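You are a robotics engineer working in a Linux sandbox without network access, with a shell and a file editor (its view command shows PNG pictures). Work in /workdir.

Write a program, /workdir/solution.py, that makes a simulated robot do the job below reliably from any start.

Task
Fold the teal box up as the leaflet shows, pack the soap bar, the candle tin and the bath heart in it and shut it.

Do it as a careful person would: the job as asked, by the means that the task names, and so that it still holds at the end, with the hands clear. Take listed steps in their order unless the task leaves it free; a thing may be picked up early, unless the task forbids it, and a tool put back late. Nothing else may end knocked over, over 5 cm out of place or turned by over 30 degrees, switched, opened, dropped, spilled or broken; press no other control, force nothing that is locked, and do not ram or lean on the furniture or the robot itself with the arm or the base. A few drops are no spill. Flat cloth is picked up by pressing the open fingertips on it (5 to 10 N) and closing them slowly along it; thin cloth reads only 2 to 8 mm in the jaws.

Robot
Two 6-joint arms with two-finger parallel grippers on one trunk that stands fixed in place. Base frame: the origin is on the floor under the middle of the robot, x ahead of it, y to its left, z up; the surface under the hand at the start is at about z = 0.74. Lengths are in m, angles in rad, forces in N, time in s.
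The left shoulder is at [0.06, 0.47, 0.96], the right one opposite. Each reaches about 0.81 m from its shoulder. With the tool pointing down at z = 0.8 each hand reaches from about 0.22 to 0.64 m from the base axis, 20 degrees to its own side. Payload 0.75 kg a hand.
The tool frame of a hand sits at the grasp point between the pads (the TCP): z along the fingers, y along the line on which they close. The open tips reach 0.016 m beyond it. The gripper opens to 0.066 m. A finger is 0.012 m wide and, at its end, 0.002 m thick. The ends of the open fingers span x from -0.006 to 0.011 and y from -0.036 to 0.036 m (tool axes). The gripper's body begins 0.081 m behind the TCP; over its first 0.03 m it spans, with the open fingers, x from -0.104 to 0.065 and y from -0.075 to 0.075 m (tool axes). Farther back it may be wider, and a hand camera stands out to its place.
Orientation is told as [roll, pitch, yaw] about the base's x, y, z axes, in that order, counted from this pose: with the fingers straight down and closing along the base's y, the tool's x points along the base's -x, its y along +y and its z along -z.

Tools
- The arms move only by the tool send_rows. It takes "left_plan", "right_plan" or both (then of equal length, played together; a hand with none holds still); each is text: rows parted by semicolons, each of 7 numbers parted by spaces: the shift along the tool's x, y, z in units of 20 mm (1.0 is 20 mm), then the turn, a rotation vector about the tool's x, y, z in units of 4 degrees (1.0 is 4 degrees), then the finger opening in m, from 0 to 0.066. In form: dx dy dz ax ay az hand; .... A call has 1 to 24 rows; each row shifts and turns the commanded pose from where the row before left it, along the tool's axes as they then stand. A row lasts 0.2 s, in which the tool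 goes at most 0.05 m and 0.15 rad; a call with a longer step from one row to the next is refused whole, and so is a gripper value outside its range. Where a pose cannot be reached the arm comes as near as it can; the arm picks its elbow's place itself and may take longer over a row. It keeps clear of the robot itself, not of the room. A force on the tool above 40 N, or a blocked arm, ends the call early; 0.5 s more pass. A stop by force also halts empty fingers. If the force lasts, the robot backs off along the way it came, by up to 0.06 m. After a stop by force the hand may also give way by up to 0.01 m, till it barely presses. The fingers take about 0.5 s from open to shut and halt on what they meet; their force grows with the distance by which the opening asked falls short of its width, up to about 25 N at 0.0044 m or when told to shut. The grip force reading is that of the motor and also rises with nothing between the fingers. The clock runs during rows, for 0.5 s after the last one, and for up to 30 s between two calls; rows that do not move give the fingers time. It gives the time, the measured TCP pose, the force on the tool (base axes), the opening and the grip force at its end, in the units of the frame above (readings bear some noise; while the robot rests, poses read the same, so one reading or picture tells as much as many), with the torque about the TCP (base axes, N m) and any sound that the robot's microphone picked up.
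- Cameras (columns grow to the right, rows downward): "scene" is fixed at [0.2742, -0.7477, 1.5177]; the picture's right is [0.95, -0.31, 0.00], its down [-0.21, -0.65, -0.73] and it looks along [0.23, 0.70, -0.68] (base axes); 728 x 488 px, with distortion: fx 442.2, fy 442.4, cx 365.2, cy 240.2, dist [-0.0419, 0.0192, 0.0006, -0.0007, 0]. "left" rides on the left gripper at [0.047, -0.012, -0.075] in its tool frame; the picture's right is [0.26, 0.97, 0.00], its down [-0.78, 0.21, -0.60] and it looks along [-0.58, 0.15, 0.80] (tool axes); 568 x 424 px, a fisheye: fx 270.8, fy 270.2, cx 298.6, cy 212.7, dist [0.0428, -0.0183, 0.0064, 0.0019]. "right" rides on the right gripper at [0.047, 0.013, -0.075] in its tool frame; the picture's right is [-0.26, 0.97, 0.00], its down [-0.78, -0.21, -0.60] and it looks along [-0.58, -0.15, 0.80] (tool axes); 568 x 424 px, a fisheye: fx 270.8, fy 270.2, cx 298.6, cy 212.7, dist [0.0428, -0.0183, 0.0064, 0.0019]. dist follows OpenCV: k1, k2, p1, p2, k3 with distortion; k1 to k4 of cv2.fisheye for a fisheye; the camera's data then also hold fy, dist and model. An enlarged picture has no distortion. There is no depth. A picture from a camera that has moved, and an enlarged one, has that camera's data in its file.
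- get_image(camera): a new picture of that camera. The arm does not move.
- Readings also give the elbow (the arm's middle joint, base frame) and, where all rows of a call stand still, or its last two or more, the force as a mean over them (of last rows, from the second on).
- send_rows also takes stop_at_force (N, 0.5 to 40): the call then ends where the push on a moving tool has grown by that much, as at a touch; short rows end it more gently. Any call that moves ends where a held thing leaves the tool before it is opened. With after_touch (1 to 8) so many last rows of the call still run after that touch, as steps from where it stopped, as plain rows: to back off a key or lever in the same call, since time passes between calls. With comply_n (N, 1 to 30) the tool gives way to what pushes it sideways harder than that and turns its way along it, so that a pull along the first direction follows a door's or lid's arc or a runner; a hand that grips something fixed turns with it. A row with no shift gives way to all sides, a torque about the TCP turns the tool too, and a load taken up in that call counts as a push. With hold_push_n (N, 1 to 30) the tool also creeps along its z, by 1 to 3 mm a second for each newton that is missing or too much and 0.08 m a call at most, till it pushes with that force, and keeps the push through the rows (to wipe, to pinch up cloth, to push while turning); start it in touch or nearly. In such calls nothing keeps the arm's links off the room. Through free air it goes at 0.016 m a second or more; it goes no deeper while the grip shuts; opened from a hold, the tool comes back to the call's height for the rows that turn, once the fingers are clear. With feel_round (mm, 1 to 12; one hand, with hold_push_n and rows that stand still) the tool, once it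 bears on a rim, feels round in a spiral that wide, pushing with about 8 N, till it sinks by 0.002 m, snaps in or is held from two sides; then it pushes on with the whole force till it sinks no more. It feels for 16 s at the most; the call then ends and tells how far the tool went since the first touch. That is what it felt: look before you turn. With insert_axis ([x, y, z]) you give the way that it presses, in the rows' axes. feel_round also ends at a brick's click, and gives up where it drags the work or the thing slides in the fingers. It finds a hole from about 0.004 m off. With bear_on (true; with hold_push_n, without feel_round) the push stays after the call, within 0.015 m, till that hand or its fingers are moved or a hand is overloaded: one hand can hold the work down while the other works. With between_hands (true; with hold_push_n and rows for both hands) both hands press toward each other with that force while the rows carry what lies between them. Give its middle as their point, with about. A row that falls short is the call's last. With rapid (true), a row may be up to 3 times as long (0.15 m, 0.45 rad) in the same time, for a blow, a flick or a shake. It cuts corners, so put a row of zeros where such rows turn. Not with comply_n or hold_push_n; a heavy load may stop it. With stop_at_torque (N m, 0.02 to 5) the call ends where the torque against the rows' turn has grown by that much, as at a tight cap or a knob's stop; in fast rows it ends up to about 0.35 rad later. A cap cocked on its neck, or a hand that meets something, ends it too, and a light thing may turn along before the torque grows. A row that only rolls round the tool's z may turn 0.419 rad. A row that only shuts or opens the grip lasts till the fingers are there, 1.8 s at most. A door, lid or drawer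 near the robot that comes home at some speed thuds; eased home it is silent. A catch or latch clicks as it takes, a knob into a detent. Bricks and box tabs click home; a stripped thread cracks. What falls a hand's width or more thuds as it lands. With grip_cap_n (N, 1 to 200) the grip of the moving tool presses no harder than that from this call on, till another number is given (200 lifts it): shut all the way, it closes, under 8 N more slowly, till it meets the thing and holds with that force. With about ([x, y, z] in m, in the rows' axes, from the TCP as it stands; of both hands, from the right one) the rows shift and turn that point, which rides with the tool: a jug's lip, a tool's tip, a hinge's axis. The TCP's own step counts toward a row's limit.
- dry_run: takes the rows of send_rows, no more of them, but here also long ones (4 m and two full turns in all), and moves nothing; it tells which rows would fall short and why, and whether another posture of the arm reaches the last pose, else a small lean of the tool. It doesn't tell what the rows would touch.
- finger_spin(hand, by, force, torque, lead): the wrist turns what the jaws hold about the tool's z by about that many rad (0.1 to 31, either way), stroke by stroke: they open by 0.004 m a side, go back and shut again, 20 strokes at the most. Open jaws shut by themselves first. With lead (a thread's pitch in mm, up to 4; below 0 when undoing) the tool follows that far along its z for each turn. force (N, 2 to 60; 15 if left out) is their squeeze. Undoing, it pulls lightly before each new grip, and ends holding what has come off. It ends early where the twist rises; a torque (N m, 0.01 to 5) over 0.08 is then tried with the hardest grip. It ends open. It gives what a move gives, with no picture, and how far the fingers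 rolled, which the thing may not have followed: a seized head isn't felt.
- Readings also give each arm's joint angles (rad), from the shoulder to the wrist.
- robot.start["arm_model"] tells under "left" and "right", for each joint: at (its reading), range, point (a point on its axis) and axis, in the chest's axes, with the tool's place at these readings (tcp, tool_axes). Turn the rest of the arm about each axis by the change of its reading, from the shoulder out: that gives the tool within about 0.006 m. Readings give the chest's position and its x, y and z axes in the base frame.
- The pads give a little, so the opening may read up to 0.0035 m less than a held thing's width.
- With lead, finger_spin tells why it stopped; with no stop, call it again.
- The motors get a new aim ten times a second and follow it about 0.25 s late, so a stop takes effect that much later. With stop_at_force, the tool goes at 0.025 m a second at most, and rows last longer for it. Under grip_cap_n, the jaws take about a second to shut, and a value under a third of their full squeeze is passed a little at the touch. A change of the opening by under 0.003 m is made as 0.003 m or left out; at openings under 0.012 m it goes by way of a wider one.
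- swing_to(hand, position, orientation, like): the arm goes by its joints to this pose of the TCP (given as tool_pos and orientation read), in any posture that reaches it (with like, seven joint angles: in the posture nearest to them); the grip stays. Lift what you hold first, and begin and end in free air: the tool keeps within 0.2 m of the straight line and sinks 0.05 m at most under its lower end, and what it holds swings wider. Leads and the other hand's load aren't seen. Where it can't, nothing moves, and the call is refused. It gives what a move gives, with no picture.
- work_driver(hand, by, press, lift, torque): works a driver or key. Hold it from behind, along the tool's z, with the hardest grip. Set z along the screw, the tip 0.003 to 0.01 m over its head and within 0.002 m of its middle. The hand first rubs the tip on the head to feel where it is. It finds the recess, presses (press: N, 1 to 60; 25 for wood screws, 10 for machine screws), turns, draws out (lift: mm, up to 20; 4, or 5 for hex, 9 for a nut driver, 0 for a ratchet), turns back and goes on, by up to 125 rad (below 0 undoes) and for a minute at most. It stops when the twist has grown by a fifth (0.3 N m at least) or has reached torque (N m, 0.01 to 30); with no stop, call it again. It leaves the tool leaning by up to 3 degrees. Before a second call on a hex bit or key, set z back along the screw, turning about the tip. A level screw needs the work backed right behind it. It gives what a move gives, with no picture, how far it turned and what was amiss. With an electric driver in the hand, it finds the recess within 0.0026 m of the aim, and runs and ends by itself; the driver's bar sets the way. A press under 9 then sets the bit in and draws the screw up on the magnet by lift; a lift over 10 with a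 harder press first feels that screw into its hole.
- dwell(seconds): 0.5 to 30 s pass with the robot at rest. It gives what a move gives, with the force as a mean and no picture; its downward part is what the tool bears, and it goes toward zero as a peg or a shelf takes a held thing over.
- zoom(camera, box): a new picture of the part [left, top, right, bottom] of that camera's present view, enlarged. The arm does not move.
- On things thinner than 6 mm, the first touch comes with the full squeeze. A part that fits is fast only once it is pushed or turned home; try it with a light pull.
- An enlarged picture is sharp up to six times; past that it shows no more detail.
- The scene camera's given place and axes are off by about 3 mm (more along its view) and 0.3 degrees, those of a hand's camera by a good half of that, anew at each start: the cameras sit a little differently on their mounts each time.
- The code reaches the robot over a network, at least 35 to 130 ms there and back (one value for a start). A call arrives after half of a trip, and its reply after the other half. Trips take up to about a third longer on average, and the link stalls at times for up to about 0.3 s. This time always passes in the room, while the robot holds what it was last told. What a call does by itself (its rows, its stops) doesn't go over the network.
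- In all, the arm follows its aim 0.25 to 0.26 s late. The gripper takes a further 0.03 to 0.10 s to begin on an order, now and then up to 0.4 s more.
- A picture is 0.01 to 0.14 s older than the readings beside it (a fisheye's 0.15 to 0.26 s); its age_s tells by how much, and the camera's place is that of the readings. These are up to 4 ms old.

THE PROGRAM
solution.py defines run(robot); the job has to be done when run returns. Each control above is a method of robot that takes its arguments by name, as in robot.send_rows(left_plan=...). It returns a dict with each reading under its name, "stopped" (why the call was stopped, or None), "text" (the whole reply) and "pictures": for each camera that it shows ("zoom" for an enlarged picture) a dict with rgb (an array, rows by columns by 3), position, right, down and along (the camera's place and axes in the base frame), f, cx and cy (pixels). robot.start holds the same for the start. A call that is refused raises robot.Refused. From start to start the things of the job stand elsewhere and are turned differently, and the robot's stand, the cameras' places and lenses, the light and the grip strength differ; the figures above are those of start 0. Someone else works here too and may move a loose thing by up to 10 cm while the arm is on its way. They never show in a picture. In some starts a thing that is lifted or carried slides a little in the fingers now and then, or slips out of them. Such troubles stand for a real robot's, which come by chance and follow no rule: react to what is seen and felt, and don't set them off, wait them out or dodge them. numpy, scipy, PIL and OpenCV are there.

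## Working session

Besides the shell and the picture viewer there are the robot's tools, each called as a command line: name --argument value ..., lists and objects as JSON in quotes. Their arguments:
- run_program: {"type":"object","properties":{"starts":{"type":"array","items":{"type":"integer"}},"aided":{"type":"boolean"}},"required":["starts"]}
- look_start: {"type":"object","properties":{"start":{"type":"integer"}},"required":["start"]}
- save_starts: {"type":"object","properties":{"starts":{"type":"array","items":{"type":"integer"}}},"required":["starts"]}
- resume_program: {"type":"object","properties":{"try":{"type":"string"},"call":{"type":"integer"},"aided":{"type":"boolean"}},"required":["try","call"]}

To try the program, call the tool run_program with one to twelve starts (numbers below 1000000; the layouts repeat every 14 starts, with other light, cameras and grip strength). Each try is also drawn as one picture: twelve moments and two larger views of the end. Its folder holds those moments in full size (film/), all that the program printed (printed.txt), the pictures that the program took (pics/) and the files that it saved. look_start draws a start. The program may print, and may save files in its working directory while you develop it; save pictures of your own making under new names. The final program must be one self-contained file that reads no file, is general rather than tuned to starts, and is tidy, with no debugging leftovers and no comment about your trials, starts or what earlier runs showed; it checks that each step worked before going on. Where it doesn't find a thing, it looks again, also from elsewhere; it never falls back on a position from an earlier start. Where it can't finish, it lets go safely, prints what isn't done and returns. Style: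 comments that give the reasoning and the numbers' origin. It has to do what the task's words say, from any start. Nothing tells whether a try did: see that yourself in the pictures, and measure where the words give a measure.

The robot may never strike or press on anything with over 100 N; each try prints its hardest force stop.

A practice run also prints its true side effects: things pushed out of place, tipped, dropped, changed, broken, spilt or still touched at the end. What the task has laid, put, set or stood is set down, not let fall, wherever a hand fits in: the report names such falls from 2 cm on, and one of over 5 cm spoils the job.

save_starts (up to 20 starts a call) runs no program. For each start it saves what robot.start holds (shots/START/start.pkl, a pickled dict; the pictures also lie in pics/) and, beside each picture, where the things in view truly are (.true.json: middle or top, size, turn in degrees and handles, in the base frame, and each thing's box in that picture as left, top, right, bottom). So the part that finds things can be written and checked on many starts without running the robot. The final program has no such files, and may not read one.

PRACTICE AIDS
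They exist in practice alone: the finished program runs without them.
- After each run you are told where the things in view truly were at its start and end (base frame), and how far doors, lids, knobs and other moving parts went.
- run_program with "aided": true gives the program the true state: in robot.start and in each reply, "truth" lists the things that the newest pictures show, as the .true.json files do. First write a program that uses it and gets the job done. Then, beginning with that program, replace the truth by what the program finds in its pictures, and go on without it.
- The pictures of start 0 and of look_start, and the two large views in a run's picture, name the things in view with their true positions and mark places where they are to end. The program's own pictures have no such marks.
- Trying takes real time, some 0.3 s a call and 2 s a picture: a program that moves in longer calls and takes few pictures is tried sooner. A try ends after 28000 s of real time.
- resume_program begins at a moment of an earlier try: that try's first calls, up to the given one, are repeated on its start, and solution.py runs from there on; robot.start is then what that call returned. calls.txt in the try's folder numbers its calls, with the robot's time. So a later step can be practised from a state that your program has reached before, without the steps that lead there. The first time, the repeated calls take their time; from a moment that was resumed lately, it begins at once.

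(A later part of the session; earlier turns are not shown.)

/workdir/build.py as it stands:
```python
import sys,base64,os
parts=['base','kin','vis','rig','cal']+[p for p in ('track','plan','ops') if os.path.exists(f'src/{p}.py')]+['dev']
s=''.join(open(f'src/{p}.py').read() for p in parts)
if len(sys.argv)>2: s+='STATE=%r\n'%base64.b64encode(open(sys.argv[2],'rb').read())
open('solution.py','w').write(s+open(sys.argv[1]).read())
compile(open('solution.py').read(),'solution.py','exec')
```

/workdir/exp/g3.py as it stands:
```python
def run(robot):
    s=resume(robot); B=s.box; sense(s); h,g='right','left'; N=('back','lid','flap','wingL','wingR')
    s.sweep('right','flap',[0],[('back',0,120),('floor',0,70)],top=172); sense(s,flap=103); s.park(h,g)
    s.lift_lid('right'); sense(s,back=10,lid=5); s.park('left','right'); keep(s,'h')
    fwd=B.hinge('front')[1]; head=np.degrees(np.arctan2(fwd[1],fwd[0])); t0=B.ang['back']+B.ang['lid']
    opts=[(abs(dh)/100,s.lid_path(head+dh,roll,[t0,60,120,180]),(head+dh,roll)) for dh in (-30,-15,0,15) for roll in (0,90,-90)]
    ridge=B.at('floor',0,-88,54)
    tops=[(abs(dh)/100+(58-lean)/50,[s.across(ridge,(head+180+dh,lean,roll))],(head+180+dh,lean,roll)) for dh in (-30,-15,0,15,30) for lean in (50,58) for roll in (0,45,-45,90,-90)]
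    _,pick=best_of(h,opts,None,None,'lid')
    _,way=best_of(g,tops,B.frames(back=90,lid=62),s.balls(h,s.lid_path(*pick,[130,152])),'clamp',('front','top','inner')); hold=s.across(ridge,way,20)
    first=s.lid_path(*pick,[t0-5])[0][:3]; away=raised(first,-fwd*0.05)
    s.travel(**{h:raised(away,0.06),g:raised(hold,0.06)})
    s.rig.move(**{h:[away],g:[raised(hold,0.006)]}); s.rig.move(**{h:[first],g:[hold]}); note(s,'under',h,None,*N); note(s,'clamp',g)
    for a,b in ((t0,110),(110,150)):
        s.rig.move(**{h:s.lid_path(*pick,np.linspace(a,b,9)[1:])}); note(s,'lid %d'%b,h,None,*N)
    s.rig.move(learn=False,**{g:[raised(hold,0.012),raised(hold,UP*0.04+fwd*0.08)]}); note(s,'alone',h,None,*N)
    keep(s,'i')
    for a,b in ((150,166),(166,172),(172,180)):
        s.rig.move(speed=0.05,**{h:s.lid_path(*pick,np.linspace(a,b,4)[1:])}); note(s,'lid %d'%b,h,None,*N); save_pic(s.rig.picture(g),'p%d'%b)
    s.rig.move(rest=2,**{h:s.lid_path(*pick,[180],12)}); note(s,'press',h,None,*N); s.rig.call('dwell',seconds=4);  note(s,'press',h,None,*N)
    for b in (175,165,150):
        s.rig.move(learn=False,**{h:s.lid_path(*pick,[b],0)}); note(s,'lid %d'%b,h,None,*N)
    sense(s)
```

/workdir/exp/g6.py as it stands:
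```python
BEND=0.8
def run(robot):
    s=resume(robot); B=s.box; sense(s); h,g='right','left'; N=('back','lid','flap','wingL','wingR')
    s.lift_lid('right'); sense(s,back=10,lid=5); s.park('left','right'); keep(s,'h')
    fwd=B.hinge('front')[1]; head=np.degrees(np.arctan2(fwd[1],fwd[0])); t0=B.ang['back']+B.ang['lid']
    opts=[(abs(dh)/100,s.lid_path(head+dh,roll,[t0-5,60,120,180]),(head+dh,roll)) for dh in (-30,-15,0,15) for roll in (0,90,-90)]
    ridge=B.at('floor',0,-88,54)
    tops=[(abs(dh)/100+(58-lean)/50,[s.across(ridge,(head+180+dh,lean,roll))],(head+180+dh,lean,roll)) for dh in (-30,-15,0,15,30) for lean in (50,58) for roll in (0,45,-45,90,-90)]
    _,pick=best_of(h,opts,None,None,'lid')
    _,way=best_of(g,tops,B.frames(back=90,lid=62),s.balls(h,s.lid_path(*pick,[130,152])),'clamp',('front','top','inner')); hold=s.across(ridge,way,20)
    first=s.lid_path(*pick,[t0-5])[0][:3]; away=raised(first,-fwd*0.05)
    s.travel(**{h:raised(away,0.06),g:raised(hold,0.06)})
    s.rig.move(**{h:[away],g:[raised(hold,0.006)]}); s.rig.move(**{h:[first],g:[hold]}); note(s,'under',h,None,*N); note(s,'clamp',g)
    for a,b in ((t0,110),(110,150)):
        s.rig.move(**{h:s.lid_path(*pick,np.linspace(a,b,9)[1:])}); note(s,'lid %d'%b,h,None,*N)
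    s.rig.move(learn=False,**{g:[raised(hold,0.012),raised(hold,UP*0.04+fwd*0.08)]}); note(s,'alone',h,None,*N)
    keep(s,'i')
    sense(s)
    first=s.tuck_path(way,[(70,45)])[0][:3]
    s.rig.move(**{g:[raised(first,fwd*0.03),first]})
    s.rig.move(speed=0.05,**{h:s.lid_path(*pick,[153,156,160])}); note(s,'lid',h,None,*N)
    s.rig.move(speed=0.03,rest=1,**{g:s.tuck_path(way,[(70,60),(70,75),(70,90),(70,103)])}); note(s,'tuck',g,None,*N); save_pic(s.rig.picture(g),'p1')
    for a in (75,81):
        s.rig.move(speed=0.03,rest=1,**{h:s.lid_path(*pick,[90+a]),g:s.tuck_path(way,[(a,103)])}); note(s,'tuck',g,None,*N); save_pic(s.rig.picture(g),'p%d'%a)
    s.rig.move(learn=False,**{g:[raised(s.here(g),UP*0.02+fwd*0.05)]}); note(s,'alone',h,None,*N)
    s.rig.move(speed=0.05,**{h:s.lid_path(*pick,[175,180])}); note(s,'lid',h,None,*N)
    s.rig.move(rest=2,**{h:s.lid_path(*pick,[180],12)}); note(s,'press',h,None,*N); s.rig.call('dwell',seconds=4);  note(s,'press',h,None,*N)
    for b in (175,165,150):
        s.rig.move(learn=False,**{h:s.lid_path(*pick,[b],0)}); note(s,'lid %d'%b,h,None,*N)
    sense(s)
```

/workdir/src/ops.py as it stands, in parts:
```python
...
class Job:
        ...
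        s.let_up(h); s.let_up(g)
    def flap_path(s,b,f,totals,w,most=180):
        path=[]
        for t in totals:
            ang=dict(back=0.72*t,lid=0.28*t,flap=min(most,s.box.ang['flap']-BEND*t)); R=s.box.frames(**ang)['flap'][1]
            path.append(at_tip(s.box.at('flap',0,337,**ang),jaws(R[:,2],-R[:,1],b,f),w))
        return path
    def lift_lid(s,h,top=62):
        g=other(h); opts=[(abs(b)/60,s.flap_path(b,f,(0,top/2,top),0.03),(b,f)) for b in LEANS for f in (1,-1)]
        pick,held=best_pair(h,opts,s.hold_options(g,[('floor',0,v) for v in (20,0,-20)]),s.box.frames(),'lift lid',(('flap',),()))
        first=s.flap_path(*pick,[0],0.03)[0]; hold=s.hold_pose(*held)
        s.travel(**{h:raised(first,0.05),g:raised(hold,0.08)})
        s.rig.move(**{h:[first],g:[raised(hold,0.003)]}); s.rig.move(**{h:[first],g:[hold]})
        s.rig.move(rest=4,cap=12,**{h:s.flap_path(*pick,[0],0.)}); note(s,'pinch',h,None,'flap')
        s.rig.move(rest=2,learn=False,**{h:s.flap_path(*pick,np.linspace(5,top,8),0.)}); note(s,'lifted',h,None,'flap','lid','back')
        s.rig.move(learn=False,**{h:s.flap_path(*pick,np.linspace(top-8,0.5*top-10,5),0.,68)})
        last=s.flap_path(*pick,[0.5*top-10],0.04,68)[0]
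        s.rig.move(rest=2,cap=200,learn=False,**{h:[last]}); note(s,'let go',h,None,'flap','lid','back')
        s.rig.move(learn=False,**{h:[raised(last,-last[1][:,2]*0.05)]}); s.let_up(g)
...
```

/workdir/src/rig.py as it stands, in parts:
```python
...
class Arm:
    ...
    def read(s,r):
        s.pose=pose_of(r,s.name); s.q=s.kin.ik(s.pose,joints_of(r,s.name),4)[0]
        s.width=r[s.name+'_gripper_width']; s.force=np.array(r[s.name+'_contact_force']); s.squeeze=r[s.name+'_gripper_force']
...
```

resume_program --try "038_start4" --call 336 --aided true

```text
start 4: the program crashed; ended at 635 s after 20 calls; force stops 1, the hardest at 40 N; side effects: flat box roll is still touched; picture: runs/045_start4/film.png
truly, at the start (base frame, m): teal box middle [0.368, -0.004, 0.741], turned 178.0 degrees; soap bar middle [0.3, 0.245, 0.752], turned 112.0 degrees; teal box inside top [0.368, -0.006, 0.743], turned 178.0 degrees; candle tin middle [0.528, -0.404, 0.753], turned 135.0 degrees; bath heart middle [0.546, 0.358, 0.751], turned 119.0 degrees; teal box back wall middle [0.364, -0.121, 0.741], turned to -0.0 degrees (shut 90.0, open 0.0); teal box right back ear middle [0.252, -0.117, 0.741], turned to 0.0 degrees (shut 90.0, open 0.0); teal box right side middle [0.256, 0.0, 0.741], turned to 0.0 degrees (shut 90.0, open 0.0); teal box left back ear middle [0.476, -0.124, 0.741], turned to 0.0 degrees (shut 90.0, open 0.0); teal box lid middle [0.361, -0.233, 0.741], turned to 0.0 degrees (shut 90.0, open 0.0); teal box left side middle [0.48, -0.008, 0.741], turned to 0.0 degrees (shut 90.0, open 0.0); teal box right lid wing middle [0.259, -0.233, 0.741], turned to 0.0 degrees (shut 90.0, open 0.0); teal box inner wall middle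 [0.374, 0.171, 0.741], turned to 0.0 degrees (shut 90.0, open 0.0); teal box wall top middle [0.373, 0.142, 0.741], turned to -0.0 degrees (shut 90.0, open 0.0); teal box right front ear middle [0.26, 0.117, 0.741], turned to -0.0 degrees (shut 90.0, open 0.0); teal box front wall middle [0.372, 0.113, 0.741], turned to -0.0 degrees (shut 90.0, open 0.0)
truly, at the end (base frame, m): teal box middle [0.375, 0.025, 0.741], turned 178.0 degrees; soap bar middle [0.295, 0.259, 0.752], turned 101.0 degrees; teal box inside top [0.375, 0.023, 0.743], turned 178.0 degrees; candle tin middle [0.528, -0.404, 0.753], turned 135.0 degrees; bath heart middle [0.546, 0.358, 0.751], turned 119.0 degrees; teal box wall top middle [0.378, 0.113, 0.793], turned to 84.5 degrees (shut 90.0, open 0.0); teal box inner wall middle [0.378, 0.109, 0.768], turned to 94.7 degrees (shut 90.0, open 0.0); teal box front wall middle [0.378, 0.116, 0.767], turned to 90.2 degrees (shut 90.0, open 0.0); teal box lid flap middle [0.364, -0.288, 0.798], turned to 81.0 degrees (shut 90.0, open 0.0); teal box lid middle [0.367, -0.203, 0.764], turned to -1.2 degrees (shut 90.0, open 0.0); teal box right side middle [0.289, 0.028, 0.767], turned to 91.5 degrees (shut 90.0, open 0.0); teal box left side middle [0.461, 0.022, 0.767], turned to 90.3 degrees (shut 90.0, open 0.0); teal box left lid wing middle [0.447, -0.206, 0.784], turned to 94.0 degrees (shut 90.0, open 0.0); teal box right lid wing middle [0.286, -0.2, 0.784], turned to 94.0 degrees (shut 90.0, open 0.0); teal box right back ear middle [0.315, -0.059, 0.766], turned to 94.5 degrees (shut 90.0, open 0.0); teal box left back ear middle [0.43, -0.064, 0.767], turned to 92.9 degrees (shut 90.0, open 0.0)
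truly, parts that move: teal box back wall turns from 90 (shut) to 0 (open) degrees: -0 at the start, -0 to 36 on the way, 10 at the end; teal box right back ear turns from 90 (shut) to 0 (open) degrees: 0 at the start, 0 to 94.5 on the way, 94.5 at the end; teal box right side turns from 90 (shut) to 0 (open) degrees: 0 at the start, 0 to 91.5 on the way, 91.5 at the end; teal box left back ear turns from 90 (shut) to 0 (open) degrees: 0 at the start, 0 to 92.9 on the way, 92.9 at the end; teal box lid turns from 90 (shut) to 0 (open) degrees: 0 at the start, -1.2 to 11.2 on the way, -1.2 at the end; teal box left side turns from 90 (shut) to 0 (open) degrees: 0 at the start, 0 to 90.3 on the way, 90.3 at the end; teal box right lid wing turns from 90 (shut) to 0 (open) degrees: 0 at the start, 0 to 94 on the way, 94 at the end; teal box inner wall turns from 90 (shut) to 0 (open) degrees: 0 at the start, 0 to 98.8 on the way, 94.7 at the end
stopped at call 356: stopped in row 4 (right hand): the force on the tool passed its limit at 40 N (the readings are from after the stop); the commanded pose is now the measured one
```

```bash
cd /workdir && ./L 200
```

```text
sense [373.4  22.9] 178.0
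   plan lift lid right (0, 1) {} | (('floor', 0, 20), (-86, 0, 0)) {} room 3.2 cost 0.00
pinch   #342 r [ -2 314  25] F [0 2 0] w 2.2 sq 18 flap 92.6
lifted  #344 r [ -2 247 181] F [-2 -3 -2] w 2.2 sq 17 flap 50.0 lid 11.2 back 36.0
let go  #347 r [  2 308  75] F [ 2  2 -2] w 40.2 sq 0 flap 81.0 lid -1.0 back 10.0
sense [372.4  23.9] 178.0 back 10 flap 81
checkpoint h call 352
   plan lid right (np.float64(88.01322260274588), 90) cost 0.00 {}
   plan clamp left (np.float64(268.0132226027459), 58, 0) cost 0.00 {}
  [356] stopped in row 4 (right hand): the force on the tool passed its limit at 40 N (the readings are from after the stop); the commanded pose is now the measured one
```

```bash
cd /workdir && python3 - <<'E'
s=open('src/ops.py').read()
s=s.replace("def flap_path(s,b,f,totals,w):","def flap_path(s,b,f,totals,w,most=180):").replace("ang=dict(back=0.65*t,lid=0.35*t,flap=s.box.ang['flap']-BEND*t)","ang=dict(back=0.72*t,lid=0.28*t,flap=min(most,s.box.ang['flap']-BEND*t))")
s=s.replace("np.linspace(top-8,0.5*top-10,5),0.)","np.linspace(top-8,0.5*top-10,5),0.,68)").replace("[0.5*top-10],0.04)","[0.5*top-10],0.04,68)").replace("def lift_lid(s,h,top=50)","def lift_lid(s,h,top=62)")
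open('src/ops.py','w').write(s)
s=open('exp/g6.py').read()
s=s.replace("BEND=0.95","BEND=0.8").replace("[t0,60,120,180]","[t0-5,60,120,180]")
open('exp/g6.py','w').write(s)
E
python3 build.py exp/g6.py runs/038_start4/cp_g.pkl && python3 fake.py v | grep -E 'plan|fake'
```

```text
fake ok: 67 s, least wrist bend {'left': 46, 'right': 40}
   plan lift lid right (0, 1) {} | (('floor', 0, 20), (-86, 0, 0)) {} room 2.5 cost 0.00
   plan lid right (np.float64(88.01166576275608), 90) cost 0.00 {}
   plan clamp left (np.float64(268.0116657627561), 58, 0) cost 0.00 {}
```

resume_program --try "038_start4" --call 336 --aided true

```text
start 4: the program ran to its end; ended at 683 s after 56 calls; force stops 0; side effects: flat box lid is still touched; picture: runs/046_start4/film.png
truly, at the start (base frame, m): teal box middle [0.368, -0.004, 0.741], turned 178.0 degrees; soap bar middle [0.3, 0.245, 0.752], turned 112.0 degrees; teal box inside top [0.368, -0.006, 0.743], turned 178.0 degrees; candle tin middle [0.528, -0.404, 0.753], turned 135.0 degrees; bath heart middle [0.546, 0.358, 0.751], turned 119.0 degrees; teal box back wall middle [0.364, -0.121, 0.741], turned to -0.0 degrees (shut 90.0, open 0.0); teal box right back ear middle [0.252, -0.117, 0.741], turned to 0.0 degrees (shut 90.0, open 0.0); teal box right side middle [0.256, 0.0, 0.741], turned to 0.0 degrees (shut 90.0, open 0.0); teal box left back ear middle [0.476, -0.124, 0.741], turned to 0.0 degrees (shut 90.0, open 0.0); teal box lid middle [0.361, -0.233, 0.741], turned to 0.0 degrees (shut 90.0, open 0.0); teal box left side middle [0.48, -0.008, 0.741], turned to 0.0 degrees (shut 90.0, open 0.0); teal box right lid wing middle [0.259, -0.233, 0.741], turned to 0.0 degrees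 (shut 90.0, open 0.0); teal box inner wall middle [0.374, 0.171, 0.741], turned to 0.0 degrees (shut 90.0, open 0.0); teal box wall top middle [0.373, 0.142, 0.741], turned to -0.0 degrees (shut 90.0, open 0.0); teal box right front ear middle [0.26, 0.117, 0.741], turned to -0.0 degrees (shut 90.0, open 0.0); teal box front wall middle [0.372, 0.113, 0.741], turned to -0.0 degrees (shut 90.0, open 0.0)
truly, at the end (base frame, m): teal box middle [0.373, 0.024, 0.741], turned 178.0 degrees; soap bar middle [0.295, 0.259, 0.752], turned 101.0 degrees; candle tin middle [0.528, -0.404, 0.753], turned 135.0 degrees; bath heart middle [0.546, 0.358, 0.751], turned 119.0 degrees; teal box lid flap middle [0.375, 0.09, 0.852], turned to 91.8 degrees (shut 90.0, open 0.0); teal box lid middle [0.372, 0.004, 0.832], turned to 68.4 degrees (shut 90.0, open 0.0); teal box wall top middle [0.376, 0.112, 0.792], turned to 94.1 degrees (shut 90.0, open 0.0); teal box front wall middle [0.376, 0.115, 0.767], turned to 89.5 degrees (shut 90.0, open 0.0); teal box right lid wing middle [0.292, 0.019, 0.816], turned to 93.9 degrees (shut 90.0, open 0.0); teal box left side middle [0.459, 0.021, 0.767], turned to 90.3 degrees (shut 90.0, open 0.0); teal box right side middle [0.287, 0.026, 0.767], turned to 91.5 degrees (shut 90.0, open 0.0); teal box back wall middle [0.37, -0.07, 0.767], turned to 84.4 degrees (shut 90.0, open 0.0); leaflet middle [0.695, -0.024, 0.873], turned -83.0 degrees
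truly, parts that move: teal box back wall turns from 90 (shut) to 0 (open) degrees: -0 at the start, -0 to 90.6 on the way, 84.4 at the end; teal box right back ear turns from 90 (shut) to 0 (open) degrees: 0 at the start, 0 to 94.5 on the way, 91 at the end; teal box right side turns from 90 (shut) to 0 (open) degrees: 0 at the start, 0 to 91.5 on the way, 91.5 at the end; teal box left back ear turns from 90 (shut) to 0 (open) degrees: 0 at the start, 0 to 92.9 on the way, 89.8 at the end; teal box lid turns from 90 (shut) to 0 (open) degrees: 0 at the start, -1.2 to 91.7 on the way, 68.4 at the end; teal box left side turns from 90 (shut) to 0 (open) degrees: 0 at the start, 0 to 90.3 on the way, 90.3 at the end; teal box right lid wing turns from 90 (shut) to 0 (open) degrees: 0 at the start, 0 to 94 on the way, 93.9 at the end; teal box inner wall turns from 90 (shut) to 0 (open) degrees: 0 at the start, 0 to 98.8 on the way, 85.1 at the end
```

```bash
cd /workdir && ./L 200
```

```text
sense [373.4  22.9] 178.0
   plan lift lid right (0, 1) {} | (('floor', 0, 20), (-86, 0, 0)) {} room 2.5 cost 0.00
pinch   #342 r [  2 314  22] F [1 3 1] w 2.2 sq 17 flap 92.2
lifted  #344 r [  2 204 210] F [-4 -4 -2] w 2.2 sq 17 flap 47.5 lid 11.1 back 49.0
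let go  #347 r [  0 303  98] F [ 0  0 -1] w 40.2 sq 0 flap 73.6 lid -0.9 back 15.4
sense [371.   26.4] 178.3 back 15 flap 74
checkpoint h call 352
   plan lid right (np.float64(88.27193694259367), 90) cost 0.00 {}
   plan clamp left (np.float64(268.2719369425937), 58, 0) cost 0.00 {}
under   #357 r [ -1 294  30] F [-2 -2  2] w 0.0 sq 25 back None lid -1.2 flap 73.6 wingL 94.0 wingR 94.0
clamp   #358 l [ -1 -76  56] F [-4  3 24] w 0.0 sq 26
lid 110 #360 r [ -4  42 200] F [-2 -4  0] w 0.0 sq 26 back 90.6 lid 18.2 flap 74.4 wingL 94.0 wingR 94.0
lid 150 #362 r [ -4 -40 130] F [-3 -5  1] w 0.0 sq 26 back 90.6 lid 59.1 flap 74.4 wingL 94.0 wingR 94.0
alone   #364 r [ -2 -41 131] F [-2 -3  1] w 0.0 sq 26 back 90.6 lid 59.1 flap 74.4 wingL 94.0 wingR 94.0
checkpoint i call 364
sense [369.8  27.6] 178.4 lid 59 top 94 back 91 inner 85
lid     #368 r [ -4 -52 106] F [-2 -5  0] w 0.0 sq 26 back 90.6 lid 69.5 flap 74.4 wingL 94.0 wingR 94.0
tuck    #370 l [  1 -76  85] F [-2  2  2] w 0.0 sq 26 back 90.5 lid 70.2 flap 98.1 wingL 94.0 wingR 94.0
tuck    #373 l [  2 -78  70] F [ 0 -1  1] w 0.0 sq 26 back 90.6 lid 75.4 flap 96.4 wingL 94.0 wingR 94.0
tuck    #376 l [  3 -80  64] F [ 2 -1  1] w 0.0 sq 26 back 90.6 lid 81.5 flap 95.8 wingL 94.0 wingR 94.0
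alone   #379 r [ -5 -59  76] F [-3 -4  0] w 0.0 sq 26 back 90.6 lid 81.5 flap 95.8 wingL 94.0 wingR 94.0
lid     #381 r [ -6 -61  52] F [-4 -6  2] w 0.0 sq 25 back 90.6 lid 90.5 flap 93.2 wingL 94.0 wingR 94.0
press   #383 r [ -5 -60  48] F [ 0 -1 10] w 0.0 sq 26 back 90.6 lid 91.7 flap 93.2 wingL 94.0 wingR 94.0
press   #385 r [ -5 -60  48] F [ 0 -2 10] w 0.0 sq 26 back 90.6 lid 91.7 flap 93.3 wingL 94.0 wingR 94.0
lid 175 #387 r [ -7 -61  61] F [ 4  5 -2] w 0.0 sq 26 back 88.6 lid 89.0 flap 91.6 wingL 94.0 wingR 94.0
lid 165 #389 r [ -6 -56  88] F [ 4  4 -1] w 0.0 sq 26 back 86.5 lid 81.1 flap 91.8 wingL 94.0 wingR 94.0
lid 150 #391 r [ -6 -38 125] F [ 4  5 -2] w 0.0 sq 26 back 84.4 lid 68.4 flap 91.8 wingL 94.0 wingR 93.9
sense [370.3  22.8] 178.2 lid 68 back 84 bearR 91 flap 92 bearL 90
```

```bash
cd /workdir && python3 - <<'E'
import json,glob,numpy as np
for i in range(14):
    T={}
    for f in glob.glob(f'shots/{i}/pics/*.true.json'):
        for t in json.load(open(f))['things']: T[t['name']]=t
    print(i,[(n[:5],T[n]['centre'][:2],T[n]['yaw']) for n in ('teal box','soap bar','candle tin','bath heart','leaflet') if n in T], T.get('leaflet',{}).get('size'), [n for n in T if not n.startswith(('teal','soap','candle','bath','leaf'))])
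E
python3 - <<'E'
import cv2,numpy as np
ims=[cv2.imread(f'/workdir/shots/{i}/pics/000_{c}.png') for i,c in ((4,'left'),(4,'right'),(7,'left'),(9,'right'))]
cv2.imwrite('/workdir/pics/s.png',np.vstack([np.hstack(ims[:2]),np.hstack(ims[2:])]))
E
```

```text
0 [('teal ', [0.484, 0.045], 160.0), ('soap ', [0.57, 0.464], -30.0), ('candl', [0.568, -0.456], -98.0), ('bath ', [0.492, 0.314], 144.0)] None []
1 [('teal ', [0.387, 0.162], -168.0), ('soap ', [0.552, 0.415], 126.0), ('candl', [0.442, -0.313], 90.0), ('bath ', [0.461, 0.416], -27.0)] None []
2 [('teal ', [0.418, -0.001], 170.0), ('soap ', [0.474, 0.287], -82.0), ('candl', [0.499, -0.472], -91.0), ('bath ', [0.566, 0.275], -69.0)] None []
3 [('teal ', [0.386, -0.167], 14.0), ('soap ', [0.598, 0.287], -10.0), ('candl', [0.446, -0.468], 71.0), ('bath ', [0.282, 0.26], 35.0)] None []
4 [('teal ', [0.368, -0.004], 178.0), ('soap ', [0.3, 0.245], 112.0), ('candl', [0.528, -0.404], 135.0), ('bath ', [0.546, 0.358], 119.0)] None []
5 [('teal ', [0.282, 0.0], 153.0), ('soap ', [0.232, 0.289], -63.0), ('candl', [0.378, -0.512], 132.0), ('bath ', [0.402, 0.317], 137.0), ('leafl', [0.62, 0.036], -80.0)] [0.42, 0.193, 0.265] []
6 [('teal ', [0.327, 0.05], 176.0), ('soap ', [0.234, 0.406], -56.0), ('candl', [0.408, -0.341], 153.0), ('bath ', [0.516, 0.257], -151.0)] None []
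7 [('teal ', [0.377, 0.031], 171.0), ('soap ', [0.629, 0.256], -62.0), ('candl', [0.544, -0.276], -43.0), ('bath ', [0.403, 0.335], -8.0)] None []
8 [('teal ', [0.389, 0.11], 174.0), ('soap ', [0.572, 0.12], -113.0), ('candl', [0.564, -0.203], 83.0), ('bath ', [0.403, 0.371], -23.0)] None []
9 [('teal ', [0.431, -0.029], 168.0), ('soap ', [0.351, 0.316], 31.0), ('candl', [0.647, -0.351], -170.0), ('bath ', [0.288, 0.165], 108.0)] None []
10 [('teal ', [0.394, 0.065], 162.0), ('soap ', [0.419, 0.335], -4.0), ('candl', [0.508, -0.422], 4.0), ('bath ', [0.655, 0.305], 59.0)] None []
11 [('teal ', [0.44, -0.056], -7.0), ('soap ', [0.328, 0.366], -107.0), ('candl', [0.587, -0.309], 100.0), ('bath ', [0.482, 0.382], 118.0)] None []
12 [('teal ', [0.411, -0.077], 168.0), ('soap ', [0.59, 0.301], -109.0), ('candl', [0.51, -0.482], -84.0), ('bath ', [0.245, 0.162], -169.0)] None []
13 [('teal ', [0.351, 0.048], 158.0), ('soap ', [0.324, 0.281], -140.0), ('candl', [0.549, -0.397], 53.0), ('bath ', [0.379, 0.409], -101.0)] None []
```

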